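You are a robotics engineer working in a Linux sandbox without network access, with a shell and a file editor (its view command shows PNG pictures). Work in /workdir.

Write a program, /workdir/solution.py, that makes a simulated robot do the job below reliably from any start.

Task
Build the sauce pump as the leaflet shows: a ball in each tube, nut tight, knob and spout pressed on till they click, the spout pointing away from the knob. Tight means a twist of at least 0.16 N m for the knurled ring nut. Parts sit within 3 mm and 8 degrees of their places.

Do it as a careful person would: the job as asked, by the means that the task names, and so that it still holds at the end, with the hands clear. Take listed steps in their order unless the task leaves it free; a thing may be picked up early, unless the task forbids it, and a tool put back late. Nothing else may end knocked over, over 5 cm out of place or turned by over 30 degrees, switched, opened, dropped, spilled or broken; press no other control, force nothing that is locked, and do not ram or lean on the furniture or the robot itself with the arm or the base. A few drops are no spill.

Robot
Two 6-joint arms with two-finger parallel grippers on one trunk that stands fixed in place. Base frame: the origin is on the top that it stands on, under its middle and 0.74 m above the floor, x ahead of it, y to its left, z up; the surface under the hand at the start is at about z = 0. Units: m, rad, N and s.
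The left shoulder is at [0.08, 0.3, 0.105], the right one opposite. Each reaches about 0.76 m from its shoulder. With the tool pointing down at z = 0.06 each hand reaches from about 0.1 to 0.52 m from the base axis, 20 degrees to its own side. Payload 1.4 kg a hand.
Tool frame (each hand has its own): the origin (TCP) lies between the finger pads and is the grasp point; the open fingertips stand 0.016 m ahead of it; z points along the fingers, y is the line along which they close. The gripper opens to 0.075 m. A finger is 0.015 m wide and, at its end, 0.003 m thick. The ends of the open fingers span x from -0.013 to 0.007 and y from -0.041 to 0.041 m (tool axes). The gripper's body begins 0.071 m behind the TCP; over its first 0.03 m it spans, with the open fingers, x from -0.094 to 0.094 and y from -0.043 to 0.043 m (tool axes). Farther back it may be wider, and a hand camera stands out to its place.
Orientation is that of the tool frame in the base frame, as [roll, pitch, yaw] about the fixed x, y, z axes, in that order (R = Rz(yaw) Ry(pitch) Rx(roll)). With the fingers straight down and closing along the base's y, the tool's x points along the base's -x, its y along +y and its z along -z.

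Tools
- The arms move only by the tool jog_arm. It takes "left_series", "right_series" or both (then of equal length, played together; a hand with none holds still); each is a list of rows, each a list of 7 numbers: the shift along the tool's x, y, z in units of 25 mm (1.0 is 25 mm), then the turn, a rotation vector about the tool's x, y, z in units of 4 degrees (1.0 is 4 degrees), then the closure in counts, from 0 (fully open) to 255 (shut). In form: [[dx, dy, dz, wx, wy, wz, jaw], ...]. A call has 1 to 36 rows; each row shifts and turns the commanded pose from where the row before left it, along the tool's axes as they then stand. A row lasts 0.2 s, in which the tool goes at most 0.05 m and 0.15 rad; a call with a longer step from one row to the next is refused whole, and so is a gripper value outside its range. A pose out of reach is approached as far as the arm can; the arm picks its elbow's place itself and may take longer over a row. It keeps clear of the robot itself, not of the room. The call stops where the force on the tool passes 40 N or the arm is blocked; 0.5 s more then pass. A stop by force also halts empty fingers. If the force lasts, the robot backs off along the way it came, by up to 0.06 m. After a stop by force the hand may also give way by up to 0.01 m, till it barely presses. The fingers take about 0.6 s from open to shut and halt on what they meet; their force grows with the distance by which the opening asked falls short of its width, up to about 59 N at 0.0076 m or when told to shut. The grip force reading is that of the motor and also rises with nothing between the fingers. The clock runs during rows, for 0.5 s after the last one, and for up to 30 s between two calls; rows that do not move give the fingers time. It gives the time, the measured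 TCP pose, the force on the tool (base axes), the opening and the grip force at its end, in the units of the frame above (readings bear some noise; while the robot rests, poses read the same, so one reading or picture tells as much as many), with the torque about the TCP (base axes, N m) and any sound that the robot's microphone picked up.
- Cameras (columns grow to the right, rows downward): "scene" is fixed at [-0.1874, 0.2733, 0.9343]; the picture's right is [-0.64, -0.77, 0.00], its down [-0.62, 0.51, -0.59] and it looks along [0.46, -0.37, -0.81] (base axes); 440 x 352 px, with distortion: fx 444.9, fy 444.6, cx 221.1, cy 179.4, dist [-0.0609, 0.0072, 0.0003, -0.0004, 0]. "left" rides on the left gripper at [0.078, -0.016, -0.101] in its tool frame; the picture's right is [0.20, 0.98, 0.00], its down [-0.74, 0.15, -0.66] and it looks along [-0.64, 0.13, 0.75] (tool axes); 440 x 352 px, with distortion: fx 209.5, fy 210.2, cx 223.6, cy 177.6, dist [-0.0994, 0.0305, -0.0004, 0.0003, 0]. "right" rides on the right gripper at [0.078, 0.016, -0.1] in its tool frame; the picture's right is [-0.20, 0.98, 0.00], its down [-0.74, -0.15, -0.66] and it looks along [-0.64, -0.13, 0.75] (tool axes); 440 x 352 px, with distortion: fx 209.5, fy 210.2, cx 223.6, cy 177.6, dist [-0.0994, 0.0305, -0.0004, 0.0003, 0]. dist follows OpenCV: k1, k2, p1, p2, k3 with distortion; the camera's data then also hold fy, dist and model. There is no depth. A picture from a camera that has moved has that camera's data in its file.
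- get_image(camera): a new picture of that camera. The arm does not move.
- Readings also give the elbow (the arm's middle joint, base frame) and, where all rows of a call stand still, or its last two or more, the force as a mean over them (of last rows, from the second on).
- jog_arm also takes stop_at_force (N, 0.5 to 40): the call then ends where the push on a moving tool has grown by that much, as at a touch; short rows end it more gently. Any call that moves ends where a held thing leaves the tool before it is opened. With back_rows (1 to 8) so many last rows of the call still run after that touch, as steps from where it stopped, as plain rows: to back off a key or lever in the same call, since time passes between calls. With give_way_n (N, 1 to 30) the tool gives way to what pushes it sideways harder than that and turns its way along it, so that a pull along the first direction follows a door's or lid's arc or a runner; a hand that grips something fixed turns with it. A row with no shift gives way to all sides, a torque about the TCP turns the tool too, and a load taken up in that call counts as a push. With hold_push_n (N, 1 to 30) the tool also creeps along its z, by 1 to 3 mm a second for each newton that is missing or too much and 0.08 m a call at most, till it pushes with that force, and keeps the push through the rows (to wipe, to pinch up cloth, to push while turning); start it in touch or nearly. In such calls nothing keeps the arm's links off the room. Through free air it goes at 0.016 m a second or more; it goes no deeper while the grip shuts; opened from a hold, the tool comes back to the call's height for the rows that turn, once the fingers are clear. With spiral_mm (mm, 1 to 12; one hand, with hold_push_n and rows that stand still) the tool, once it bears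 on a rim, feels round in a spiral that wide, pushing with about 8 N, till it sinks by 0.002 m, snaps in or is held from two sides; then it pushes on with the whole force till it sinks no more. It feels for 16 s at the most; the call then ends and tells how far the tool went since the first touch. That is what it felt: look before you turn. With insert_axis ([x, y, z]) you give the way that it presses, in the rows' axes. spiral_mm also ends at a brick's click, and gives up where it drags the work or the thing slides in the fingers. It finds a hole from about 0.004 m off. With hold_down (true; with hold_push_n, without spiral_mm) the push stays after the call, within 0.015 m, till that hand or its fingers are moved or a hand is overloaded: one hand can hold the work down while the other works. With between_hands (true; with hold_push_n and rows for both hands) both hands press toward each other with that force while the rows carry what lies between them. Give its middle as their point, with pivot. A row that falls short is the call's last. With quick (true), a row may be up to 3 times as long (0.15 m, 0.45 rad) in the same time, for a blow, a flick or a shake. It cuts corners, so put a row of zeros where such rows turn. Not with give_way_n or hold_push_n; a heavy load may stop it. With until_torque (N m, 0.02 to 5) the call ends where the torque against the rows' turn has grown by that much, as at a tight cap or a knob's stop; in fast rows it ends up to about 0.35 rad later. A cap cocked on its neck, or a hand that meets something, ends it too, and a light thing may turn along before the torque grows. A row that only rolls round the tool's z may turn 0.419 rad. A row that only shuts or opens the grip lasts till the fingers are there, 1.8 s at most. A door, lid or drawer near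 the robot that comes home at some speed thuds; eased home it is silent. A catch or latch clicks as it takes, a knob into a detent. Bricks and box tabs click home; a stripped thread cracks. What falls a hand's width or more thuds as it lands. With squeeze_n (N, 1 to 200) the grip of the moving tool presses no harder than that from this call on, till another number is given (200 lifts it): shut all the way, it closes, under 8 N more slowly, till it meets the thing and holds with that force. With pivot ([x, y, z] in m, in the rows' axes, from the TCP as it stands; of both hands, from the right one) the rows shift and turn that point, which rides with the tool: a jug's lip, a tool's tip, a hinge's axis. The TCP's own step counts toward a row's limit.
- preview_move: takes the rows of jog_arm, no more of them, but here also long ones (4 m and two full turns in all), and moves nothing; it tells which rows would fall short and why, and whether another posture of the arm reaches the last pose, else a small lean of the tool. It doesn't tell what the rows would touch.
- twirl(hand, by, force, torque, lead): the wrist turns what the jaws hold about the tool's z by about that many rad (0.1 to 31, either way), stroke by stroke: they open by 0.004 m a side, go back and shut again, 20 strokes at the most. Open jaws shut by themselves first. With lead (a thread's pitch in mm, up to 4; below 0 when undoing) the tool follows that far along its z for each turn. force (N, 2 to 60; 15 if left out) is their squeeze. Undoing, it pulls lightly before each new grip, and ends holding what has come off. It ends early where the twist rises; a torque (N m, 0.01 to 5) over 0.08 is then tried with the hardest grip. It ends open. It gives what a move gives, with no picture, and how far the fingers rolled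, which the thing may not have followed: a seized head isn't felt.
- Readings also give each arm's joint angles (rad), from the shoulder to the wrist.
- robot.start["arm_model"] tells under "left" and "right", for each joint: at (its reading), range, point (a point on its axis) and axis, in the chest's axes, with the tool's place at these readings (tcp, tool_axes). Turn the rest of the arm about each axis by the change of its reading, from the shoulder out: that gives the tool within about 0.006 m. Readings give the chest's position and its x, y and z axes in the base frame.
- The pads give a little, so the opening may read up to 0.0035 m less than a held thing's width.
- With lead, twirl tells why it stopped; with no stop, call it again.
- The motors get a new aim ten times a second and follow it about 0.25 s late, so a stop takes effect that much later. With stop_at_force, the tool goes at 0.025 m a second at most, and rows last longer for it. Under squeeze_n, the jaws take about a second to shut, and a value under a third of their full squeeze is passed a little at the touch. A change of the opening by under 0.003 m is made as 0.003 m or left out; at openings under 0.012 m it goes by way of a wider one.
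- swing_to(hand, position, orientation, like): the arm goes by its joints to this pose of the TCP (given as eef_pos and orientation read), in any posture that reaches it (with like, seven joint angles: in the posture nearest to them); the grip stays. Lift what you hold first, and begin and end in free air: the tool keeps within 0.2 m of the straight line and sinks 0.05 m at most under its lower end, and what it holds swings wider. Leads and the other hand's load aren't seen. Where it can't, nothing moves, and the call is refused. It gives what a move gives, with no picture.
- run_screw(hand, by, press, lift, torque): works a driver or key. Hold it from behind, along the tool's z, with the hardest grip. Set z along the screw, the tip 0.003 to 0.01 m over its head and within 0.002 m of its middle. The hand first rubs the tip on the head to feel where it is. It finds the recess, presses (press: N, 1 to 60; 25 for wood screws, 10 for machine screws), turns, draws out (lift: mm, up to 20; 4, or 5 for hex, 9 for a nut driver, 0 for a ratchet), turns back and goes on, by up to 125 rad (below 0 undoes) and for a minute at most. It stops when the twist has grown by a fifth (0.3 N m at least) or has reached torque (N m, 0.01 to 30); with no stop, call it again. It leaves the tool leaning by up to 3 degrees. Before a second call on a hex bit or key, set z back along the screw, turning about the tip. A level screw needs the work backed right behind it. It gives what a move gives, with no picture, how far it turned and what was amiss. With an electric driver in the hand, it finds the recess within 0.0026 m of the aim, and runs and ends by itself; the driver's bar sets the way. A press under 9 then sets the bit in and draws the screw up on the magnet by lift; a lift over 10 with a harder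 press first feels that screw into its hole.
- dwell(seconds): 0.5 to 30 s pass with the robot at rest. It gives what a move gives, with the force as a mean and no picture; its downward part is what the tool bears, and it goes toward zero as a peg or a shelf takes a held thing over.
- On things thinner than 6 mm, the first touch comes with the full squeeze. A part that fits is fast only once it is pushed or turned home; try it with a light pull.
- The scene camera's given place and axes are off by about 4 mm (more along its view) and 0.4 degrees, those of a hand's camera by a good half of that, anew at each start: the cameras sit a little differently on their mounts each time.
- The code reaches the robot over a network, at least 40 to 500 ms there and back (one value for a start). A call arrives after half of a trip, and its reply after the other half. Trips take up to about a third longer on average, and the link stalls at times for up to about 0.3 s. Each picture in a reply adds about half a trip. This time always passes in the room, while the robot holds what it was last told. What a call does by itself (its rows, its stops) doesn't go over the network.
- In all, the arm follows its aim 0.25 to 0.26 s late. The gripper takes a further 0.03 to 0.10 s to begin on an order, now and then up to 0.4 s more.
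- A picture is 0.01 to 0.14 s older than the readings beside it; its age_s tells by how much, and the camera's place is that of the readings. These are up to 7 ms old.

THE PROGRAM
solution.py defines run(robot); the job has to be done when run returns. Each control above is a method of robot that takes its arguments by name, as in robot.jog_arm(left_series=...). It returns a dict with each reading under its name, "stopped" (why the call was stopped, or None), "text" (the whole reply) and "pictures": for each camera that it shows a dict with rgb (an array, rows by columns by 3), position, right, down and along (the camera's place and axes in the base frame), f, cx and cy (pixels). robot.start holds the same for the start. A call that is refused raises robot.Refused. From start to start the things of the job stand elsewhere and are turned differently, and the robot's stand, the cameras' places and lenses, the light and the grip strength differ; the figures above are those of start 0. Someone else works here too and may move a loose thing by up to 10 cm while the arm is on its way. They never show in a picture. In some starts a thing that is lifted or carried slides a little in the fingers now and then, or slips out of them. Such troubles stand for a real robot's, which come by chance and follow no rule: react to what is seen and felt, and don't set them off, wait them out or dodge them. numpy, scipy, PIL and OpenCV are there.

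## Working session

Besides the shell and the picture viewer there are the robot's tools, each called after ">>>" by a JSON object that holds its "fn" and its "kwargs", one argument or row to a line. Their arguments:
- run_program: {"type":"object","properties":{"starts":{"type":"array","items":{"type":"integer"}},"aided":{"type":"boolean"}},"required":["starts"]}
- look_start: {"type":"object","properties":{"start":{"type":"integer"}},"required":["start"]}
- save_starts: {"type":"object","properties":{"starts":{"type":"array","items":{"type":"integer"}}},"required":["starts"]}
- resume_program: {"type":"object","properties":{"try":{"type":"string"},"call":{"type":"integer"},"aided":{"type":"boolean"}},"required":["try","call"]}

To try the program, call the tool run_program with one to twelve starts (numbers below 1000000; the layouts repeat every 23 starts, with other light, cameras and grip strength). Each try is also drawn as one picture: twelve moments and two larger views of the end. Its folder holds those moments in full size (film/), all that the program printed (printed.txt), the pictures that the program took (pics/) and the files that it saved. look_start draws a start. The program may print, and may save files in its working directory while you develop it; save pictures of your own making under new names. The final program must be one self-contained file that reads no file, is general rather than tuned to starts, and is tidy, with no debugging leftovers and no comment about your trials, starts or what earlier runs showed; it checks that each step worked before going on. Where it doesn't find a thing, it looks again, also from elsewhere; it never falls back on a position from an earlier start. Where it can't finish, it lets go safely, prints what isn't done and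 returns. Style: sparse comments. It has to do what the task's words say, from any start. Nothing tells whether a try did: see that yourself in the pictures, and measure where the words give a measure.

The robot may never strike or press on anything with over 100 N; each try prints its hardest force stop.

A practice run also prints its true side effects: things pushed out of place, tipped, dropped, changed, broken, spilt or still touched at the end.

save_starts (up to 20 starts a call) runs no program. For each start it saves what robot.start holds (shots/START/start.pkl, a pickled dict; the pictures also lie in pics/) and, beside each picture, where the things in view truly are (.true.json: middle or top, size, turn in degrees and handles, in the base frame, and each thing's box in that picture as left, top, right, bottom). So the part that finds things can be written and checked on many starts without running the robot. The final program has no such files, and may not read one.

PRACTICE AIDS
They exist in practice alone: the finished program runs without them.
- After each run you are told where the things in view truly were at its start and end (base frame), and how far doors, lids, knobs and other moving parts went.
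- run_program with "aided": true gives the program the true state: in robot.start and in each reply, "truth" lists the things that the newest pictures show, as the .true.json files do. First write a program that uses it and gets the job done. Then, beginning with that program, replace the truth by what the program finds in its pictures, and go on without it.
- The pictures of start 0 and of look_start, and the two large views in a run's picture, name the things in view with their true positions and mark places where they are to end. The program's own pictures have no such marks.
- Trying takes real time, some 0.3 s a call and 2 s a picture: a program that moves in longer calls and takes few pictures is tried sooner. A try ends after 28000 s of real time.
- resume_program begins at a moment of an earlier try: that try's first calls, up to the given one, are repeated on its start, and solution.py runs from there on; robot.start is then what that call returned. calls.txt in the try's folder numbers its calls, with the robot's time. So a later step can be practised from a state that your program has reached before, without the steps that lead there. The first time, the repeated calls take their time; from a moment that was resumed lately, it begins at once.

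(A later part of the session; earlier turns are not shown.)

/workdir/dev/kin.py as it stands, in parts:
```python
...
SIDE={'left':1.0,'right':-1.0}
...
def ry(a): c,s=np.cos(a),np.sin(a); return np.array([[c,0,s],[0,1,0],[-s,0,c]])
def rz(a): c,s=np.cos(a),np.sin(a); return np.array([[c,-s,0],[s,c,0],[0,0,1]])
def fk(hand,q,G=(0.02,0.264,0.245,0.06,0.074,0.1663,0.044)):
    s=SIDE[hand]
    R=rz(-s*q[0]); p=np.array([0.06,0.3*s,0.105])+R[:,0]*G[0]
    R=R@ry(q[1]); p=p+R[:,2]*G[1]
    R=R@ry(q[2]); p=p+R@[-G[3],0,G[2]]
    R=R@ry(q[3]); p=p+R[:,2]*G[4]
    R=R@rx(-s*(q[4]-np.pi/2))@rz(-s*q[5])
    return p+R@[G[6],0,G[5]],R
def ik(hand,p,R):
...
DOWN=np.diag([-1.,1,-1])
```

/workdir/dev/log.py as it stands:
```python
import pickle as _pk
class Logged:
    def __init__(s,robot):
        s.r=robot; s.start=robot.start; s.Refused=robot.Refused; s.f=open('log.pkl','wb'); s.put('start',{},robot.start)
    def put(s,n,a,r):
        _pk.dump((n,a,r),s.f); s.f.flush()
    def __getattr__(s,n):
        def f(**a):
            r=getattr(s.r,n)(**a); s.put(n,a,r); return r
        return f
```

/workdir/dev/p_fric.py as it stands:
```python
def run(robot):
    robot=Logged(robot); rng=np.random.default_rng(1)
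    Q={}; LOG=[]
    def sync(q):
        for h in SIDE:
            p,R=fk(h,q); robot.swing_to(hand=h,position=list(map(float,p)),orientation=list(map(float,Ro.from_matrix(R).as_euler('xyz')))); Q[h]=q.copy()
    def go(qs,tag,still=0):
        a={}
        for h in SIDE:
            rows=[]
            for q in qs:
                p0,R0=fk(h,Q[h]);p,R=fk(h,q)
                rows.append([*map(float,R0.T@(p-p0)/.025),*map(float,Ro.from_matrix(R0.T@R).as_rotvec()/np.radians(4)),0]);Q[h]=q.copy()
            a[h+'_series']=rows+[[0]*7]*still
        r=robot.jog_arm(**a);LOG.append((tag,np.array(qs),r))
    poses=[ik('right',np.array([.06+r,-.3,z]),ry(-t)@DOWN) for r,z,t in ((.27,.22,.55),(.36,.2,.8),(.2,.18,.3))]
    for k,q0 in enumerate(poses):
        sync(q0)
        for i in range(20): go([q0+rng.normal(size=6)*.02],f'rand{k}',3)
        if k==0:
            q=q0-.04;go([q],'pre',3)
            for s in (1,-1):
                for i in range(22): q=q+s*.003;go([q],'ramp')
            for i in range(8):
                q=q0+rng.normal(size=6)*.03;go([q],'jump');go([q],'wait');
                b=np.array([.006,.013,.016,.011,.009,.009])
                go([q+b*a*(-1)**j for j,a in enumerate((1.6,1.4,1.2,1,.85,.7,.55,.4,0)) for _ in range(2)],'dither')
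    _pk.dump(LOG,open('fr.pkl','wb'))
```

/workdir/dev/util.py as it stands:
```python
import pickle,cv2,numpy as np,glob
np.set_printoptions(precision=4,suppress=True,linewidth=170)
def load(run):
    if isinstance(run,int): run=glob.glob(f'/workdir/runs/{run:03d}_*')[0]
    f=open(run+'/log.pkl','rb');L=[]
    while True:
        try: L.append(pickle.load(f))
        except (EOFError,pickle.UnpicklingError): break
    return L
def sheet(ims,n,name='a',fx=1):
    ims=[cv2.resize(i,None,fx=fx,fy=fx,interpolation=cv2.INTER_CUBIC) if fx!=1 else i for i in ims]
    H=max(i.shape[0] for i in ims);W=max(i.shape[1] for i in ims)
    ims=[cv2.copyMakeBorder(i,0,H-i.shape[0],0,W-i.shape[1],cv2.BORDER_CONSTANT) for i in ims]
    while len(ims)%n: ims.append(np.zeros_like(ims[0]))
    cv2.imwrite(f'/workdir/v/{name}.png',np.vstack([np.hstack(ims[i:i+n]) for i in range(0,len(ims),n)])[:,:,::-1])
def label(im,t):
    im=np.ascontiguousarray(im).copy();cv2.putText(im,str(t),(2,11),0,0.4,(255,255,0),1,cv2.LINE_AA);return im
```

```bash
cd /workdir/dev; cat > fr.py <<'E'
from util import *
from kin import *
import sys
def jac(h,q):
    p,R=fk(h,q);J=[]
    for e in np.eye(6)*1e-6:
        p2,R2=fk(h,q+e);J.append(np.r_[p2-p,Ro.from_matrix(R2@R.T).as_rotvec()]/1e-6)
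    return np.array(J).T
def data(run,h):
    L=pickle.load(open(f'../runs/{run}/fr.pkl','rb'));o=[]
    for tag,qs,r in L:
        q=np.delete(r[h+'_joint angles'],2);q2=ik(h,np.array(r[h+'_eef_pos']),Ro.from_euler('xyz',r[h+'_orientation']).as_matrix())
        w=np.r_[r.get(h+'_mean force',r[h+'_ft_force']),r[h+'_wrist_torque']]
        o.append((tag,qs[-1],q,q2,jac(h,q).T@w))
    return o
if __name__=='__main__':
  np.set_printoptions(precision=2,suppress=True,linewidth=200)
  D=data('009_start0','right')
  for i,(tag,c,q,q2,tau) in enumerate(D[:89]):
    if i>9 and i<20: continue
    print(tag,'lag',((c-q)*1000).round(),'dq',((q-D[i-1][2])*1000).round(),'tau',tau)
E
python fr.py; python -c "
from util import *
L=load('../runs/009_start0');print(L[5][2]['text'])"
```

```text
rand0 lag [-0.  7.  4. -9.  4. -1.] dq [  16.   51. -133. -192.    0.    8.] tau [-0.07 -0.46 -0.39  0.08  0.01  0.01]
rand0 lag [-8.  2.  5.  9. -5.  1.] dq [-10.   0.   0.  14.  -9.   0.] tau [ 0.28 -0.39 -1.05 -0.68 -0.13  0.03]
rand0 lag [ -6. -11. -10.   7.  -4. -11.] dq [-6. -2. -2.  8.  0. -5.] tau [ 0.18  0.76  0.96  0.19 -0.16  0.11]
rand0 lag [-2. -5. -0. -3.  7.  8.] dq [-5. -8.  0. -7. 14.  7.] tau [ 0.18 -0.22 -0.94 -0.67 -0.11 -0.01]
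rand0 lag [-5. -3. -2. -3. -8. -6.] dq [-35. -35.  -2.  -3.  -7.  -2.] tau [ 0.37  0.04 -0.44 -0.42 -0.21  0.05]
rand0 lag [ 7.  8. -8. 11. -1.  3.] dq [84.  5.  2. 35.  2.  0.] tau [-0.2   0.36  1.08  0.65  0.15 -0.02]
rand0 lag [ -3.  -3.   5. -10.  -7.  -4.] dq [-42.   0.  -2. -18. -32. -20.] tau [ 0.1   0.07  0.06  0.03 -0.05  0.07]
rand0 lag [ 4.  6. -3. -9. 10. -0.] dq [ 2.  5.  2. -1.  9.  0.] tau [ 0.01  0.21  0.8   0.6  -0.01  0.04]
rand0 lag [ 2.  8.  4. -6.  2. -1.] dq [ 15.  35.   2. -21.  21.   1.] tau [-0.32 -0.47 -0.57 -0.08  0.16 -0.05]
rand0 lag [  4. -12.   9.   5.  -2.   3.] dq [  4. -19.   7.   5. -35.   0.] tau [-0.12 -0.18 -0.89 -0.74  0.08  0.03]
pre lag [ -2. -12.  -4.  -9.  -1.  -2.] dq [-45. -34. -35. -38. -27. -54.] tau [ 0.13  0.65  0.61  0.12 -0.06  0.  ]
ramp lag [ 1. -7. -1. -4.  2.  1.] dq [ 0. -2.  0. -2.  0.  0.] tau [0.07 0.95 1.62 0.72 0.   0.02]
ramp lag [ 3. -4.  2. -1.  5.  4.] dq [1. 0. 0. 0. 0. 0.] tau [-0.    0.57  0.97  0.42  0.02 -0.01]
ramp lag [ 6. -1.  3.  2.  6.  7.] dq [0. 0. 2. 0. 2. 0.] tau [-0.14 -0.34 -1.08 -0.71  0.08 -0.07]
ramp lag [3. 2. 4. 5. 4. 3.] dq [6. 0. 2. 0. 5. 7.] tau [-0.23 -0.45 -0.42 -0.04  0.17 -0.09]
ramp lag [6. 5. 2. 8. 7. 8.] dq [ 0.  0.  5.  0.  0. -2.] tau [-0.34 -0.91 -2.   -1.07  0.17 -0.02]
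ramp lag [4. 5. 3. 6. 6. 6.] dq [5. 3. 2. 5. 4. 5.] tau [-0.37 -0.24  0.01  0.18  0.2  -0.06]
ramp lag [ 0.  2.  4.  7. -0.  2.] dq [7. 6. 2. 2. 9. 7.] tau [-0.28  0.23  0.78  0.5   0.17 -0.1 ]
ramp lag [3. 2. 4. 5. 5. 7.] dq [ 0.  3.  3.  5. -2. -2.] tau [-0.16 -0.02  0.79  0.68  0.08 -0.05]
ramp lag [4. 5. 5. 8. 6. 4.] dq [2. 0. 2. 0. 2. 6.] tau [-0.24 -0.49 -0.84 -0.4   0.16 -0.11]
ramp lag [4. 6. 5. 9. 8. 7.] dq [3. 2. 3. 2. 1. 0.] tau [-0.15 -0.35 -0.53 -0.26  0.09 -0.06]
ramp lag [ 2.  6.  4. 10.  4.  3.] dq [5. 3. 4. 2. 7. 7.] tau [-0.29 -0.27 -0.56 -0.4   0.14 -0.06]
ramp lag [ 1.  3.  2. 12.  3.  3.] dq [4. 6. 5. 1. 4. 3.] tau [-0.46  0.2   0.83  0.54  0.26 -0.04]
ramp lag [1. 6. 5. 9. 6. 4.] dq [3. 0. 0. 6. 0. 2.] tau [-0.28 -0.4  -0.07  0.23  0.16 -0.06]
ramp lag [ 2.  8.  3. 11.  6.  4.] dq [2. 1. 5. 1. 3. 3.] tau [-0.43 -0.34 -0.7  -0.38  0.27 -0.11]
ramp lag [-0. 11.  2. 12.  5.  3.] dq [5. 0. 4. 2. 4. 4.] tau [-0.61 -0.46 -0.59 -0.25  0.35 -0.07]
ramp lag [3. 0. 5. 4. 5. 3.] dq [ 0. 14.  0. 11.  3.  3.] tau [-0.26 -0.31 -0.68 -0.38  0.17 -0.16]
ramp lag [4. 3. 3. 7. 8. 4.] dq [2. 0. 5. 0. 0. 2.] tau [-0.27 -0.3  -0.83 -0.48  0.19 -0.11]
ramp lag [-0.  6.  1. 10. -0.  2.] dq [ 7.  0.  5.  0. 11.  5.] tau [-0.24 -0.67 -1.49 -0.8   0.14 -0.04]
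ramp lag [ 3.  4.  2. 10.  3.  5.] dq [0. 5. 2. 3. 0. 0.] tau [-0.02 -0.    0.34  0.32 -0.02 -0.02]
ramp lag [4. 1. 5. 9. 6. 8.] dq [2. 6. 0. 4. 0. 0.] tau [-0.24 -0.18 -0.09  0.01  0.18 -0.08]
ramp lag [ 4.  4.  6. 11.  4.  2.] dq [3. 0. 2. 1. 5. 9.] tau [ 0.03 -0.66 -0.93 -0.28 -0.01 -0.11]
ramp lag [ 7.  7.  4. 12.  9.  7.] dq [ 0.  0.  5.  2. -2. -2.] tau [-0.34 -0.43 -0.79 -0.38  0.21 -0.11]
ramp lag [4. 1. 1. 5. 6. 4.] dq [0. 3. 0. 4. 0. 0.] tau [ 0.05  0.22  0.64  0.32 -0.05  0.03]
ramp lag [ 3. -2. -2.  2.  3.  1.] dq [-2.  0.  0.  0.  0.  0.] tau [ 0.04 -0.01  0.31  0.25 -0.03  0.03]
ramp lag [ 1. -5. -5. -1. -0. -2.] dq [-1.  0.  0.  0.  0.  0.] tau [ 0.09  0.06 -0.03 -0.03 -0.05  0.03]
ramp lag [-2. -8. -6. -4. -3. -5.] dq [ 0.  0. -2.  0.  0.  0.] tau [ 0.34  0.6   1.13  0.51 -0.23  0.07]
ramp lag [-3. -8. -9. -5. -5. -3.] dq [-2. -3.  0. -2. -1. -5.] tau [ 0.27  0.25 -0.59 -0.68 -0.14  0.02]
ramp lag [-6. -9. -7. -6. -8. -6.] dq [ 0. -2. -5. -2.  0.  0.] tau [ 0.39  0.2  -0.21 -0.27 -0.23  0.11]
ramp lag [-4. -7. -7. -7. -0. -4.] dq [ -5.  -5.  -3.  -2. -11.  -5.] tau [-0.09  0.69  1.26  0.59  0.06 -0.1 ]
ramp lag [ -3. -10.  -8. -10.  -1.  -7.] dq [-4.  0. -2.  0. -2.  0.] tau [ 0.43  0.35  0.47  0.17 -0.28  0.1 ]
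ramp lag [ -8. -13.  -9. -12.  -6. -10.] dq [ 2.  0. -2. -1.  2.  0.] tau [-0.    1.03  2.24  1.2  -0.03 -0.  ]
ramp lag [ -6.  -5. -10.  -6.  -6.  -6.] dq [ -5. -11.  -2.  -9.  -3.  -7.] tau [ 0.02  0.61  0.5  -0.06  0.01 -0.07]
ramp lag [ -5. -10.  -5.  -9.  -3.  -4.] dq [-4.  2. -8.  0. -6. -5.] tau [ 0.39 -0.24 -1.12 -0.72 -0.21  0.14]
ramp lag [ -5. -11.  -8. -10.  -6.  -7.] dq [-3. -2.  0. -2.  0.  0.] tau [ 0.07  0.26  0.24  0.04 -0.05  0.08]
ramp lag [-4. -9. -9. -6. -4. -6.] dq [-4. -5. -2. -7. -5. -4.] tau [ 0.41  0.52  0.47  0.01 -0.24  0.14]
ramp lag [ -9. -10. -10.  -7.  -9.  -9.] dq [ 2. -2. -2. -2.  2.  0.] tau [ 0.02  0.44  0.42  0.05 -0.   -0.05]
ramp lag [ -3.  -8. -10.  -7.  -1.  -3.] dq [ -9.  -5.  -3.  -3. -11.  -9.] tau [ 0.1   0.34  0.58  0.3  -0.06  0.06]
ramp lag [ -6.  -9.  -7. -10.  -6.  -6.] dq [ 0. -2. -6.  0.  2.  0.] tau [ 0.14  0.56  1.14  0.62 -0.11  0.06]
ramp lag [ -9. -11.  -9.  -9.  -9.  -9.] dq [ 0. -1. -1. -4.  0.  0.] tau [ 0.36  0.6   0.67  0.14 -0.22  0.08]
ramp lag [ -4. -10. -10.  -9.  -2.  -5.] dq [ -8.  -4.  -2.  -3. -10.  -7.] tau [ 0.18  0.31  0.66  0.41 -0.11  0.09]
ramp lag [ -7. -13.  -4. -12.  -6.  -8.] dq [ 0.  0. -9.  0.  1.  0.] tau [ 0.09  0.42  0.66  0.29 -0.05  0.06]
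ramp lag [ -3.  -9.  -7. -12.  -4.  -3.] dq [-7. -7.  0. -3. -5. -8.] tau [ 0.34  0.86  1.36  0.63 -0.18  0.14]
ramp lag [-4. -3. -8. -9. -4. -6.] dq [-2. -9. -2. -6. -3.  0.] tau [ 0.25  0.44  0.39  0.08 -0.15  0.07]
ramp lag [ -7.  -5. -11.  -7.  -8.  -9.] dq [ 0. -1.  0. -5.  1.  0.] tau [ 0.18  0.65  0.65  0.18 -0.07  0.03]
jump lag [  1.  -2. -12.   7.  -1.  -2.] dq [ 78.  -9. -33.  45. 109.   3.] tau [-0.51  1.02  1.89  0.84  0.22 -0.12]
wait lag [  1.  -2. -12.   8.   1.  -0.] dq [ 0.  0.  0. -1. -2. -2.] tau [-0.18  0.38  0.6   0.22  0.05 -0.02]
dither lag [ 1.  0. -2.  1. -2. -0.] dq [  0.  -2. -10.   7.   3.   0.] tau [-0.28 -0.13  0.    0.09  0.17 -0.08]
jump lag [-3.  3.  9. -6. -4.  6.] dq [-80.  61.  38. -27. -85.  40.] tau [ 0.51 -0.27 -0.48 -0.17 -0.27  0.17]
wait lag [-1.  1.  9. -6. -4.  6.] dq [-2.  2.  0.  0.  0.  0.] tau [ 0.19 -0.39 -0.7  -0.3  -0.07  0.02]
dither lag [ 0.  1. -2. -1.  0. -1.] dq [-1.  0. 11. -5. -4.  7.] tau [-0.16  0.27  0.75  0.45  0.13 -0.04]
jump lag [  4.  -7.  11.  -6.  -1. -10.] dq [ 22.  -2.   7.  -5.   2. -36.] tau [-0.25 -0.37 -1.33 -0.94  0.1   0.02]
wait lag [  4.  -7.  11.  -6.  -1. -10.] dq [0. 0. 0. 0. 0. 0.] tau [-0.16 -0.41 -1.19 -0.76  0.06  0.  ]
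dither lag [ 2.  2. -6.  3. -3.  1.] dq [  2.  -9.  17.  -9.   2. -11.] tau [ 0.03  0.27  0.8   0.52 -0.05  0.05]
jump lag [  2.   0. -19.  14.   2.   7.] dq [ 12. -40. -14.  58.   3.  21.] tau [-0.53  0.21  0.11 -0.09  0.28 -0.15]
wait lag [  3.   0. -17.  12.   2.   7.] dq [-1.  0. -2.  2.  0.  0.] tau [-0.24  0.48  0.68  0.19  0.18 -0.08]
dither lag [-3.  0. -3.  2.  0. -2.] dq [  6.   0. -14.  10.   2.   9.] tau [ 0.08  0.01 -0.23 -0.2  -0.04 -0.04]
jump lag [ 1. 10.  7. -6.  3. -7.] dq [ 11.  11.  16. -23.   7. -28.] tau [-0.32 -0.94 -1.29 -0.35  0.16  0.03]
wait lag [ 1. 10.  7. -8.  3. -7.] dq [0. 0. 0. 2. 0. 0.] tau [-0.14 -0.49 -0.51  0.01  0.08 -0.  ]
dither lag [-1.  1. -2.  1. -1. -2.] dq [ 2.  9.  9. -9.  4. -5.] tau [ 0.03  0.07  0.7   0.57 -0.02  0.04]
jump lag [  2.  -4.  -8. -11.  -5.   5.] dq [  7.   0. -19. -28. -16.  77.] tau [-0.38 -0.12 -0.3  -0.08  0.24 -0.19]
wait lag [ 2. -4. -6. -8. -3.  5.] dq [ 0.  0. -2. -3. -2.  0.] tau [-0.24  0.6   1.07  0.56  0.18 -0.05]
dither lag [-1.  0. -1.  1.  2. -2.] dq [ 3. -4. -5. -9. -5.  7.] tau [ 0.11 -0.2  -0.6  -0.36 -0.05 -0.  ]
jump lag [ -4.   7. -14.  12.   6.  -7.] dq [-57.  16. -20.  16.  35. -51.] tau [ 0.42  0.47  0.9   0.42 -0.35  0.14]
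wait lag [ -4.   7. -13.  12.   5.  -7.] dq [ 0.  0. -1.  0.  1.  0.] tau [ 0.03  0.62  1.46  0.78 -0.08  0.07]
dither lag [-2. -5. -2. -2. -1. -2.] dq [ -2.  12. -11.  14.   6.  -5.] tau [-0.1  -0.08 -0.7  -0.56  0.06  0.  ]
jump lag [ 5. -1. 11.  4.  9.  8.] dq [ 9. -2. 72. 14. 22.  3.] tau [-0.2  -0.53 -1.19 -0.69  0.15 -0.11]
wait lag [ 5. -1. 11.  4.  9.  8.] dq [0. 0. 0. 0. 0. 0.] tau [-0.21 -0.44 -0.85 -0.49  0.16 -0.08]
dither lag [ 4. -1. -1. -1.  2. -1.] dq [ 1.  0. 12.  5.  7.  9.] tau [ 0.06  0.15  0.25  0.1  -0.01 -0.02]
time: 6.8
left_eef_pos: [0.3295, 0.3033, 0.2177]
left_orientation: [3.138, 0.539, -3.133]
left_ft_force: [0.2, -1.7, -2.1]
left_mean force: [0.31, -1.08, -2.94]
left_wrist_torque: [-0.05, -0.02, 0.09]
left_gripper_width: 0.0749
left_gripper_force: 0.1
left_joint angles: [-0.009, -0.279, 0.0, 1.735, 1.147, 1.574, 0.0]
left_elbow: [0.0069, 0.299, 0.3591]
right_eef_pos: [0.3298, -0.303, 0.2174]
right_orientation: [-3.14, 0.536, 3.126]
right_ft_force: [0.1, 0.1, -2.5]
right_mean force: [0.14, 0.9, -3.2]
right_wrist_torque: [0.04, -0.05, -0.06]
right_gripper_width: 0.0749
right_gripper_force: 0.1
right_joint angles: [-0.009, -0.276, 0.0, 1.733, 1.148, 1.576, 0.005]
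right_elbow: [0.0079, -0.2998, 0.359]
left joints allow a turn about the tool's z of: [2.094, -2.094]
right joints allow a turn about the tool's z of: [2.094, -2.094]
chest position: [0.0, -0.0, 0.105]
chest axes: [[1.0, 0.0, 0.0], [0.0, 1.0, 0.0], [0.0, 0.0, 1.0]]
```

```bash
cd /workdir/dev; cat > fr2.py <<'E'
from fr import *
np.set_printoptions(precision=2,suppress=True,linewidth=200)
for run in ('009_start0','009_start1','009_start3','009_start4'):
  for h in SIDE:
    D=data(run,h);tag=np.array([d[0] for d in D]);c,q,q2,tau=(np.array([d[i] for d in D]) for i in (1,2,3,4))
    lag=c-q2;dq=np.diff(q2,axis=0,prepend=q2[:1])
    K=[np.polyfit(lag[:,j],tau[:,j],1)[0] for j in range(6)]
    m=np.char.startswith(tag,'rand')|(tag=='jump')
    up=np.array([np.median(lag[m&(dq[:,j]>.008),j]) for j in range(6)]);dn=np.array([np.median(lag[m&(dq[:,j]<-.008),j]) for j in range(6)])
    sd=np.array([np.std(lag[m&(dq[:,j]>.008),j]) for j in range(6)])
    print(run[4:],h[0],'K',np.round(K),'up',(up*1000).round(),'dn',(dn*1000).round(),'sd',(sd*1000).round(1),'dith',(lag[tag=='dither'].mean(0)*1000).round(),(lag[tag=='dither'].std(0)*1000).round(1))
print((q-q2).std(0)*1000)
# cartesian regression
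L=pickle.load(open('../runs/009_start0/fr.pkl','rb'));h='right';D=data('009_start0',h)
A=[];b=[]
for (tag,c,q,q2,tau),(_,_,r) in zip(D,L):
    A.append(np.linalg.inv(jac(h,q)).T*(c-q2));b.append(np.r_[r.get(h+'_mean force',r[h+'_ft_force']),r[h+'_wrist_torque']])
A=np.array(A);b=np.array(b);W=np.array([1,1,1,15,15,15])
k=np.linalg.lstsq((A*W[:,None]).reshape(-1,6),(b*W).ravel(),rcond=None)[0];print(k,(A@k-b).std(0),b.std(0))
print(np.c_[b,A@k][:12])
E
python fr2.py
```

```text
start0 l K [-45. -25. -90.  -5.  11.  -9.] up [6. 6. 7. 7. 7. 6.] dn [-5. -6. -9. -7. -7. -7.] sd [3.5 2.9 5.6 2.7 2.2 1.9] dith [-1. -2. -1.  1. -1. -1.] [1.  1.1 3.3 1.8 1.1 0.8]
start0 r K [-43. -21. -89.  -1.   9.  -7.] up [3. 5. 7. 9. 6. 6.] dn [ -3. -10. -11.  -8.  -7.  -7.] sd [2.7 2.9 6.1 2.6 3.5 2.5] dith [ 0.  1. -3.  1. -0. -0.] [1.5 2.2 2.3 1.7 1.2 1. ]
start1 l K [-50. -22. -91.   2.  13.  -8.] up [5. 6. 7. 6. 7. 5.] dn [ -4.  -6. -14.  -6.  -7.  -5.] sd [3.3 2.9 5.4 3.7 3.4 3.2] dith [-1. -0. -3.  2. -1. -1.] [1.3 1.6 1.6 1.8 2.1 0.7]
start1 r K [-49. -23. -95.  -8.  12.  -8.] up [3. 5. 8. 8. 5. 7.] dn [ -5.  -7. -11.  -7.  -6.  -6.] sd [3.7 2.1 5.1 2.6 3.9 3.1] dith [-1. -1. -1. -0. -2. -0.] [1.6 1.3 2.1 1.8 2.2 2.1]
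start3 l K [-35. -17. -83.  -6.  13.  -7.] up [6. 3. 8. 8. 6. 6.] dn [-6. -8. -8. -9. -6. -4.] sd [4.6 4.8 7.9 3.2 3.5 3.4] dith [ 0.  0. -2.  0.  1.  0.] [3.2 1.9 5.4 2.7 2.3 3. ]
start3 r K [-22. -18. -74.  -6.   7.  -4.] up [ 9.  6. 10.  4. 11.  7.] dn [ -2.  -5. -11.  -6.  -6.  -3.] sd [6.2 5.6 8.1 3.7 3.5 4.2] dith [-1.  0. -0. -0. -1.  1.] [3.1 3.4 3.1 1.3 1.2 3.9]
start4 l K [-52. -20. -84.  -0.  14.  -7.] up [5. 6. 7. 8. 6. 7.] dn [ -4.  -8. -12.  -8.  -6.  -7.] sd [2.7 3.  3.8 4.5 3.7 2.7] dith [-1. -0. -2.  2. -1. -1.] [2.1 2.3 1.8 1.4 1.9 1.6]
start4 r K [ -54.  -20. -103.   -1.   11.   -8.] up [5. 6. 8. 7. 6. 7.] dn [ -5.  -6. -11.  -7.  -7.  -8.] sd [2.7 2.3 4.5 3.2 3.5 2.4] dith [ 0. -1. -2.  1. -0.  0.] [1.3 1.6 1.5 1.9 1.  1.2]
[0.81 0.86 0.97 0.96 1.07 1.01]
[-3.87 -2.59 -4.75 -3.03 -1.32 -3.6 ] [1.61 0.93 2.18 0.03 0.06 0.04] [1.68 1.   2.32 0.03 0.05 0.05]
[[-0.76 -0.25  1.7   0.04  0.06  0.   -0.02  0.02  0.22  0.    0.04 -0.01]
 [ 1.95  1.06  2.26 -0.05 -0.04 -0.01  0.08  0.16  0.02 -0.03 -0.01 -0.01]
 [ 0.14  0.9  -3.2   0.04 -0.05 -0.06  0.03  0.27 -0.26 -0.03 -0.04 -0.05]
 [ 2.24  0.41  2.    0.02  0.02  0.05  0.04 -0.04  0.06  0.    0.02  0.02]
 [ 1.73  1.3   0.79 -0.02  0.03  0.   -0.01  0.22  0.   -0.03  0.01 -0.04]
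 [-1.97 -0.71 -2.68 -0.03 -0.04 -0.03 -0.09 -0.16 -0.3   0.02 -0.08  0.01]
 [ 0.06  0.6  -0.13 -0.02  0.03 -0.06  0.03  0.13  0.2  -0.02  0.05 -0.02]
 [-1.82  0.14 -1.59  0.01  0.04 -0.03 -0.12 -0.09 -0.02  0.02 -0.01  0.01]
 [-0.15 -1.23  2.02  0.05  0.06  0.02 -0.05  0.01  0.14  0.01  0.02 -0.01]
 [ 2.34 -0.16  1.54 -0.02 -0.07 -0.06  0.22 -0.14  0.2   0.01  0.05  0.02]
 [-3.16  0.91 -3.88  0.02  0.03  0.02 -0.16  0.12 -0.08 -0.02 -0.01 -0.01]
 [-1.65 -0.08 -2.91  0.04 -0.07  0.03 -0.18  0.07 -0.5  -0.01 -0.12 -0.  ]]
```

```bash
cd /workdir; cat > dev/p_press.py <<'E'
def run(robot):
    robot=Logged(robot); h='left'; LOG=[]; C={}
    def sync(p,R):
        robot.swing_to(hand=h,position=list(map(float,p)),orientation=list(map(float,Ro.from_matrix(R).as_euler('xyz')))); C['p'],C['R']=np.array(p,float),R
    def go(ds,tag,still=2,**k):
        rows=[[*map(float,C['R'].T@d/.025),0,0,0,255] for d in ds];C['p']=C['p']+np.sum(ds,0)
        r=robot.jog_arm(left_series=rows+[[0]*6+[255]]*still,**k);LOG.append((tag,ik(h,C['p'],C['R'])[None],r))
        print(tag,C['p'].round(4),r['left_eef_pos'],r.get('left_mean force'),r['left_ft_force'],r['left_wrist_torque'],r['stopped'],r['time']);return r
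    for k,R in enumerate((rz(.75)@DOWN,rz(.75)@ry(-.55)@DOWN,rz(1.7)@ry(-.55)@DOWN)):
        sync([.28,.52,.12],R);go([np.array([0,0,-.02])]*4,'down')
        for i in range(22):
            r=go([np.array([0,0,-.004])],f'press{k}')
            if r['stopped'] or np.linalg.norm(r['left_mean force'])>27: break
        go([np.array([0,0,.02])]*6,'up')
    sync([.28,.52,.12],rz(.75)@DOWN);go([np.array([0,0,-.02])]*4,'down')
    go([np.array([0,0,-.005])]*14,'touch',0,stop_at_force=6)
    go([np.zeros(3)],'rest');go([np.array([0,0,.02])]*2,'up')
    _pk.dump(LOG,open('fr.pkl','wb'))
E
cat dev/kin.py dev/log.py dev/p_press.py > solution.py
```

```text
(no output)
```

>>> {"fn": "run_program", "kwargs": {
  "starts": [0]
}}

```text
start 0: the program ran to its end; ended at 85 s after 64 calls; force stops 0; side effects: none; picture: runs/010_start0/film.png
truly, at the start (base frame, m): sauce crock middle [0.359, -0.099, 0.055], turned -75.0 degrees; pump body middle [0.179, 0.056, 0.065], turned 158.0 degrees; valve ball middle [0.424, -0.326, 0.017], turned -98.0 degrees; valve ball middle [0.368, -0.292, 0.017], turned -168.0 degrees; pump spring middle [0.335, -0.472, 0.013], turned -74.0 degrees; plunger middle [0.364, 0.116, 0.058], turned -99.0 degrees; pump lid middle [0.408, 0.304, 0.009], turned 178.0 degrees; portion collar middle [0.225, -0.038, 0.007], turned -4.0 degrees; portion collar middle [0.24, -0.237, 0.007], turned 46.0 degrees; knurled ring nut middle [0.282, 0.207, 0.012], turned 13.0 degrees; pump knob middle [0.524, -0.23, 0.016], turned -75.0 degrees; pump spout middle [0.367, -0.384, 0.015], turned 114.0 degrees; parts board middle [0.449, -0.4, 0.014], turned -80.0 degrees; leaflet middle [0.637, -0.023, 0.133], turned -75.0 degrees
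truly, at the end (base frame, m): sauce crock middle [0.359, -0.099, 0.055], turned -75.0 degrees; pump body middle [0.179, 0.056, 0.065], turned 158.0 degrees; valve ball middle [0.424, -0.326, 0.017], turned -98.0 degrees; valve ball middle [0.368, -0.292, 0.017], turned -168.0 degrees; pump spring middle [0.335, -0.472, 0.013], turned -74.0 degrees; plunger middle [0.364, 0.116, 0.058], turned -99.0 degrees; pump lid middle [0.408, 0.304, 0.009], turned 178.0 degrees; portion collar middle [0.225, -0.038, 0.007], turned -4.0 degrees; portion collar middle [0.24, -0.237, 0.007], turned 46.0 degrees; knurled ring nut middle [0.282, 0.207, 0.012], turned 13.0 degrees; pump knob middle [0.524, -0.23, 0.016], turned -75.0 degrees; pump spout middle [0.367, -0.384, 0.015], turned 114.0 degrees; parts board middle [0.449, -0.4, 0.014], turned -80.0 degrees; leaflet middle [0.637, -0.023, 0.133], turned -75.0 degrees
199, 0.0359] [-0.5, 0.53, 2.11] [0.0, 0.7, 2.0] [-0.05, 0.01, -0.03] None 57.7
press2 [0.28  0.52  0.028] [0.2811, 0.5201, 0.0311] [0.09, 1.34, 2.27] [0.1, 0.5, 1.5] [-0.1, 0.02, -0.05] None 58.9
press2 [0.28  0.52  0.024] [0.2817, 0.5203, 0.0282] [-0.01, 0.21, 2.9] [0.1, 0.6, 1.1] [-0.13, 0.08, -0.06] None 60.2
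press2 [0.28 0.52 0.02] [0.2808, 0.5199, 0.0232] [-0.38, 0.47, 2.44] [-0.2, 0.1, 2.0] [-0.14, 0.03, -0.05] None 61.4
press2 [0.28  0.52  0.016] [0.2814, 0.5204, 0.0203] [0.27, 0.49, 2.55] [0.6, 1.0, 1.9] [-0.11, 0.05, -0.07] None 62.6
press2 [0.28  0.52  0.012] [0.2815, 0.5204, 0.0157] [-0.42, 0.56, 2.55] [-0.5, 0.7, 1.7] [-0.09, -0.02, -0.05] None 63.8
press2 [0.28  0.52  0.008] [0.2814, 0.5204, 0.0117] [0.21, 0.56, 2.72] [-0.1, -0.1, 2.9] [-0.09, 0.06, -0.03] None 65.0
press2 [0.28  0.52  0.004] [0.2814, 0.5206, 0.0095] [-0.44, -0.15, 5.15] [-0.7, 0.8, 4.7] [-0.07, -0.16, -0.02] None 66.3
press2 [ 0.28  0.52 -0.  ] [0.2815, 0.5206, 0.0094] [0.31, -0.38, 8.3] [0.9, 0.3, 7.1] [-0.11, -0.11, -0.06] None 67.5
press2 [ 0.28   0.52  -0.004] [0.2814, 0.5207, 0.0093] [0.27, -1.27, 12.06] [0.7, -1.3, 11.0] [-0.11, -0.14, 0.05] None 68.7
press2 [ 0.28   0.52  -0.008] [0.2811, 0.5212, 0.0092] [-0.77, -2.9, 14.98] [-1.9, -2.1, 15.3] [-0.06, -0.19, 0.02] None 69.9
press2 [ 0.28   0.52  -0.012] [0.2809, 0.5215, 0.0092] [-1.87, -4.37, 17.97] [-2.3, -4.4, 17.9] [-0.04, -0.26, 0.07] None 71.1
press2 [ 0.28   0.52  -0.016] [0.2807, 0.5216, 0.0091] [-2.86, -6.56, 21.33] [-2.9, -7.0, 20.8] [-0.01, -0.28, 0.07] None 72.4
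press2 [ 0.28  0.52 -0.02] [0.2807, 0.5215, 0.0087] [-4.15, -7.8, 23.86] [-3.4, -7.4, 23.0] [0.02, -0.34, 0.1] None 73.7
press2 [ 0.28   0.52  -0.024] [0.2801, 0.5208, 0.006] [-4.61, -8.43, 25.47] [-4.4, -8.6, 25.5] [0.01, -0.39, 0.12] None 74.9
up [0.28  0.52  0.096] [0.2787, 0.5194, 0.0899] [-0.61, -0.81, -3.0] [0.2, 0.0, -2.8] [0.12, 0.0, -0.03] None 77.1
down [0.28 0.52 0.04] [0.2807, 0.5205, 0.0451] [0.1, -0.75, 1.95] [1.7, 1.9, 2.2] [-0.06, 0.09, 0.01] None 80.1
touch [ 0.28  0.52 -0.03] [0.2797, 0.5202, 0.0174] None [-0.1, -1.4, -0.7] [0.08, -0.02, 0.04] stopped in row 8 (left hand): the force on the tool changed by as much as was asked; the commanded pose now lies on the row's line, as far along as the tool got 82.3
rest [ 0.28  0.52 -0.03] [0.2797, 0.5202, 0.0174] [-1.08, -1.43, 0.15] [-1.7, -1.8, 0.0] [0.02, -0.02, 0.03] None 83.5
up [0.28 0.52 0.01] [0.2785, 0.5186, 0.051] [0.43, -0.72, -2.54] [0.9, 0.4, -2.5] [0.05, 0.01, 0.03] None 84.9
```

```bash
cd /workdir/dev; tail -8 ../runs/010_start0/printed.txt; python -c "
from fr import *
np.set_printoptions(precision=2,suppress=True,linewidth=200)
L=pickle.load(open('../runs/010_start0/fr.pkl','rb'))
for (tag,c,q,q2,tau),(_,_,r) in zip(data('010_start0','left'),L):
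    if tag.startswith('press'): print(tag,(fk('left',c)[0]*1000).round()[2],(np.array(r['left_eef_pos'])*1000).round(1),np.round(r['left_mean force']),'lag',((c-q2)*1000).round(),'tau',tau)
"
```

```text
press2 [ 0.28   0.52  -0.016] [0.2807, 0.5216, 0.0091] [-2.86, -6.56, 21.33] [-2.9, -7.0, 20.8] [-0.01, -0.28, 0.07] None 72.4
press2 [ 0.28  0.52 -0.02] [0.2807, 0.5215, 0.0087] [-4.15, -7.8, 23.86] [-3.4, -7.4, 23.0] [0.02, -0.34, 0.1] None 73.7
press2 [ 0.28   0.52  -0.024] [0.2801, 0.5208, 0.006] [-4.61, -8.43, 25.47] [-4.4, -8.6, 25.5] [0.01, -0.39, 0.12] None 74.9
up [0.28  0.52  0.096] [0.2787, 0.5194, 0.0899] [-0.61, -0.81, -3.0] [0.2, 0.0, -2.8] [0.12, 0.0, -0.03] None 77.1
down [0.28 0.52 0.04] [0.2807, 0.5205, 0.0451] [0.1, -0.75, 1.95] [1.7, 1.9, 2.2] [-0.06, 0.09, 0.01] None 80.1
touch [ 0.28  0.52 -0.03] [0.2797, 0.5202, 0.0174] None [-0.1, -1.4, -0.7] [0.08, -0.02, 0.04] stopped in row 8 (left hand): the force on the tool changed by as much as was asked; the commanded pose now lies on the row's line, as far along as the tool got 82.3
rest [ 0.28  0.52 -0.03] [0.2797, 0.5202, 0.0174] [-1.08, -1.43, 0.15] [-1.7, -1.8, 0.0] [0.02, -0.02, 0.03] None 83.5
up [0.28 0.52 0.01] [0.2785, 0.5186, 0.051] [0.43, -0.72, -2.54] [0.9, 0.4, -2.5] [0.05, 0.01, 0.03] None 84.9
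press0 36.0 [280.3 519.8  40.8] [-1. -1.  2.] lag [-2. 13.  3. -7. -3. -5.] tau [-0.05 -0.47 -0.09  0.32  0.03  0.02]
press0 32.0 [281.2 520.8  37.1] [1. 0. 2.] lag [-2. 11.  8. -8. -3. -5.] tau [ 0.04 -0.64 -0.63 -0.03 -0.03  0.07]
press0 28.0 [280.9 520.9  33.4] [-0. -1.  2.] lag [ -1.  10.  10. -11.  -3.  -5.] tau [ 0.08 -0.38  0.02  0.37 -0.    0.02]
press0 24.0 [281.2 520.9  28.7] [0. 1. 2.] lag [-2. 10.  8. -7. -3. -4.] tau [-0.11 -0.69 -0.67 -0.04  0.05  0.04]
press0 20.0 [280.8 520.5  24.9] [-0. -0.  2.] lag [-2. 11.  6. -9. -3. -4.] tau [ 0.03 -0.58 -0.26  0.22 -0.03  0.04]
press0 16.0 [281.4 521.   20.4] [1. 1. 2.] lag [-2.  9.  7. -7. -3. -5.] tau [-0.01 -0.73 -0.86 -0.21  0.02  0.02]
press0 12.0 [281.  520.8  17.2] [0. 0. 4.] lag [ -2.  11.   8. -10.  -3.  -4.] tau [-0.05 -1.06 -0.76  0.11  0.04  0.06]
press0 8.0 [280.9 520.8  17.1] [1. 0. 5.] lag [ -1.  17.  16. -24.  -3.  -4.] tau [ 0.01 -1.71 -1.36  0.   -0.03  0.06]
press0 4.0 [280.8 520.9  17. ] [1. 1. 8.] lag [ -1.  23.  24. -38.  -3.  -4.] tau [-0.02 -2.52 -1.99  0.1   0.02  0.02]
press0 -0.0 [280.9 520.9  16.9] [ 2.  2. 11.] lag [ -1.  29.  33. -53.  -3.  -4.] tau [ 0.03 -3.52 -3.04 -0.18 -0.04  0.04]
press0 -4.0 [280.8 521.   16.8] [ 2.  2. 14.] lag [ -1.  35.  41. -67.  -3.  -3.] tau [ 0.02 -4.4  -3.83 -0.25 -0.01  0.01]
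press0 -8.0 [280.7 520.8  16.5] [ 3.  3. 16.] lag [ -1.  47.  41. -74.  -3.  -4.] tau [ 0.02 -5.15 -4.49 -0.34 -0.01  0.01]
press0 -12.0 [280.7 520.8  16.5] [ 1.  2. 18.] lag [ -1.  54.  49. -88.  -3.  -4.] tau [-0.12 -5.37 -4.16  0.16  0.07  0.02]
press0 -16.0 [280.6 520.9  16.3] [ 2.  2. 20.] lag [  -1.   61.   55. -102.   -3.   -3.] tau [ 0.03 -6.27 -4.93  0.1  -0.01  0.03]
press0 -20.0 [280.5 520.9  16.3] [ 1.  1. 23.] lag [  -0.   71.   59. -112.   -3.   -3.] tau [-0.   -6.94 -5.21  0.29 -0.01  0.04]
press0 -24.0 [280.5 520.9  16.2] [ 1.  1. 24.] lag [  -0.   80.   63. -124.   -3.   -3.] tau [-0.08 -7.33 -5.23  0.57  0.09  0.01]
press0 -28.0 [280.4 520.9  16.1] [ 1.  0. 27.] lag [  -0.   89.   67. -135.   -3.   -3.] tau [ 0.05 -7.92 -5.48  0.79 -0.    0.03]
press0 -32.0 [279.8 520.4  15.6] [-0.  0. 28.] lag [   0.   98.   70. -149.   -3.   -3.] tau [-0.15 -8.37 -5.69  0.94  0.09  0.04]
press1 36.0 [279.6 521.1  38.8] [1. 0. 3.] lag [ 1.  5.  6. -8. -5. -1.] tau [ 0.04 -0.72 -0.93 -0.25 -0.    0.06]
press1 32.0 [279.7 521.1  35.8] [0. 0. 3.] lag [  1.   9.   7. -10.  -5.  -1.] tau [ 0.   -0.73 -0.84 -0.24 -0.    0.03]
press1 28.0 [280.1 521.3  31.7] [ 0. -0.  3.] lag [ 0.  9.  6. -7. -5. -1.] tau [-0.01 -0.72 -0.78 -0.16  0.02  0.05]
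press1 24.0 [280.2 521.2  27. ] [-0.  0.  3.] lag [-1.  4.  8. -9. -6. -1.] tau [-0.04 -0.68 -0.73 -0.15  0.06 -0.01]
press1 20.0 [279.9 521.6  23.4] [ 0. -0.  3.] lag [ 1.  7.  7. -9. -5. -1.] tau [ 0.11 -0.7  -0.74 -0.17 -0.02  0.04]
press1 16.0 [280.1 521.7  18.9] [ 0. -0.  2.] lag [ 1.  5.  6. -6. -5. -1.] tau [-0.01 -0.68 -0.74 -0.19  0.03  0.04]
press1 12.0 [279.5 521.4  14.6] [1. 1. 3.] lag [ 1.  6.  5. -8. -6. -1.] tau [ 0.05 -0.87 -1.22 -0.46 -0.04  0.06]
press1 8.0 [279.7 521.3  11. ] [0. 1. 2.] lag [  0.   7.   6. -10.  -7.  -2.] tau [-0.08 -0.66 -0.86 -0.27  0.07  0.03]
press1 4.0 [280.1 521.5   7.5] [ 0. -0.  2.] lag [-0.  8.  7. -9. -7. -2.] tau [ 0.06 -0.59 -0.61 -0.12  0.    0.04]
press1 -0.0 [279.9 521.5   4.6] [-1. -1.  6.] lag [  0.  11.   9. -15.  -7.  -2.] tau [ 0.16 -1.65 -1.32 -0.27 -0.03  0.03]
press1 -4.0 [280.1 521.4   4.5] [-1. -1. 10.] lag [ -0.  21.  18. -34.  -6.  -1.] tau [-0.1  -2.81 -2.43 -0.52  0.07  0.  ]
press1 -8.0 [280.1 521.4   4.4] [-3. -3. 13.] lag [  0.  33.  24. -50.  -6.  -1.] tau [-0.01 -3.47 -2.64 -0.37  0.04 -0.03]
press1 -12.0 [279.9 521.6   4.3] [-4. -5. 17.] lag [  1.  46.  29. -65.  -6.  -1.] tau [ 0.09 -4.39 -2.86 -0.15 -0.04  0.02]
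press1 -16.0 [280.1 521.4   4.1] [-7. -7. 21.] lag [  0.  61.  31. -76.  -5.  -1.] tau [-0.04 -5.38 -3.05  0.07 -0.02  0.03]
press1 -20.0 [279.2 521.1   1.6] [-8. -9. 24.] lag [  2.  66.  36. -92.  -5.   1.] tau [ 0.03 -5.8  -2.79  0.42 -0.05  0.02]
press1 -24.0 [279.2 521.    1.2] [-10. -10.  28.] lag [   2.   80.   39. -106.   -3.   -0.] tau [-0.06 -6.88 -3.46  0.38  0.01  0.01]
press2 36.0 [280.7 520.1  39.8] [-0.  0.  3.] lag [ 4.  9.  7. -9. 11.  8.] tau [-0.07 -0.72 -0.74 -0.09  0.08 -0.03]
press2 32.0 [280.5 519.9  35.9] [-0.  1.  2.] lag [  4.  10.   7. -11.  10.   7.] tau [-0.2  -0.57 -0.53 -0.04  0.16 -0.05]
press2 28.0 [281.1 520.1  31.1] [0. 1. 2.] lag [ 3.  6.  7. -8. 10.  6.] tau [-0.23 -0.65 -0.85 -0.24  0.17 -0.05]
press2 24.0 [281.7 520.3  28.2] [-0.  0.  3.] lag [  2.   7.  12. -12.  10.   6.] tau [ 0.01 -0.71 -0.7  -0.02  0.07 -0.1 ]
press2 20.0 [280.8 519.9  23.2] [-0.  0.  2.] lag [  2.   7.   8. -11.   8.   5.] tau [-0.14 -0.59 -0.55 -0.    0.09 -0.08]
press2 16.0 [281.4 520.4  20.3] [0. 0. 3.] lag [  3.   9.  10. -11.  11.   8.] tau [ 0.02 -0.68 -0.77 -0.13  0.06 -0.08]
press2 12.0 [281.5 520.4  15.7] [-0.  1.  3.] lag [ 3.  7.  9. -9. 11.  8.] tau [-0.17 -0.7  -0.65 -0.08  0.12 -0.05]
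press2 8.0 [281.4 520.4  11.7] [0. 1. 3.] lag [ 3.  8.  8. -9. 11.  8.] tau [-0.05 -0.73 -0.81 -0.14  0.11 -0.05]
press2 4.0 [281.4 520.6   9.5] [-0. -0.  5.] lag [  3.  10.  14. -19.  10.   8.] tau [-0.04 -1.53 -1.3  -0.22  0.08  0.04]
press2 -0.0 [281.5 520.6   9.4] [ 0. -0.  8.] lag [  3.  19.  23. -35.   8.   7.] tau [ 0.21 -2.43 -2.24 -0.42  0.08  0.01]
press2 -4.0 [281.4 520.7   9.3] [ 0. -1. 12.] lag [  2.  28.  30. -50.   7.   8.] tau [ 0.29 -3.48 -3.06 -0.48  0.15  0.11]
press2 -8.0 [281.1 521.2   9.2] [-1. -3. 15.] lag [ -2.  39.  33. -61.  -4.   8.] tau [ 0.45 -4.23 -3.28 -0.28  0.2   0.07]
press2 -12.0 [280.9 521.5   9.2] [-2. -4. 18.] lag [ -5.  49.  39. -75. -12.   8.] tau [ 0.48 -5.   -3.53 -0.09  0.28  0.09]
press2 -16.0 [280.7 521.6   9.1] [-3. -7. 21.] lag [ -3.  62.  41. -86. -10.  12.] tau [ 0.74 -5.78 -3.69  0.2   0.27  0.05]
press2 -20.0 [280.7 521.5   8.7] [-4. -8. 24.] lag [  -8.   72.   47. -100.  -18.   10.] tau [ 0.7  -6.43 -3.83  0.39  0.4   0.05]
press2 -24.0 [280.1 520.8   6. ] [-5. -8. 25.] lag [  -9.   78.   46. -109.  -20.    8.] tau [ 0.72 -6.81 -3.96  0.46  0.41  0.07]
```

```bash
cd /workdir; python - <<'E'
s=open('dev/p_fric.py').read()
s=s[:s.index("    for k,q0 in enumerate(poses):")]+'''    q0=poses[0];sync(q0);b=np.array([.005,.006,.009,-.007,-.0065,.0065])
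    def dith(a0,a1,n,rep): return [b*a*(-1)**j for j,a in enumerate(np.geomspace(a0,a1,n)) for _ in range(rep)]+[b*0]
    designs=dict(A=dith(2.5,.8,8,2),B=dith(5,1.2,14,1),C=dith(3,1,10,1),D=dith(4,1.5,7,1),E=dith(2,1,5,2),F=dith(3,2,12,1))
    for i in range(7):
        for k,d in designs.items():
            q=q0+rng.normal(size=6)*.025;go([q+e for e in d],k)
    _pk.dump(LOG,open('fr.pkl','wb'))
'''
open('dev/p_dith.py','w').write(s)
E
cat dev/kin.py dev/log.py dev/p_dith.py > solution.py; (sleep 45; ps aux --sort=-rss | head -20 | cut -c1-180; free -m) > /tmp/ps.txt 2>&1 &
```

```text
(no output)
```

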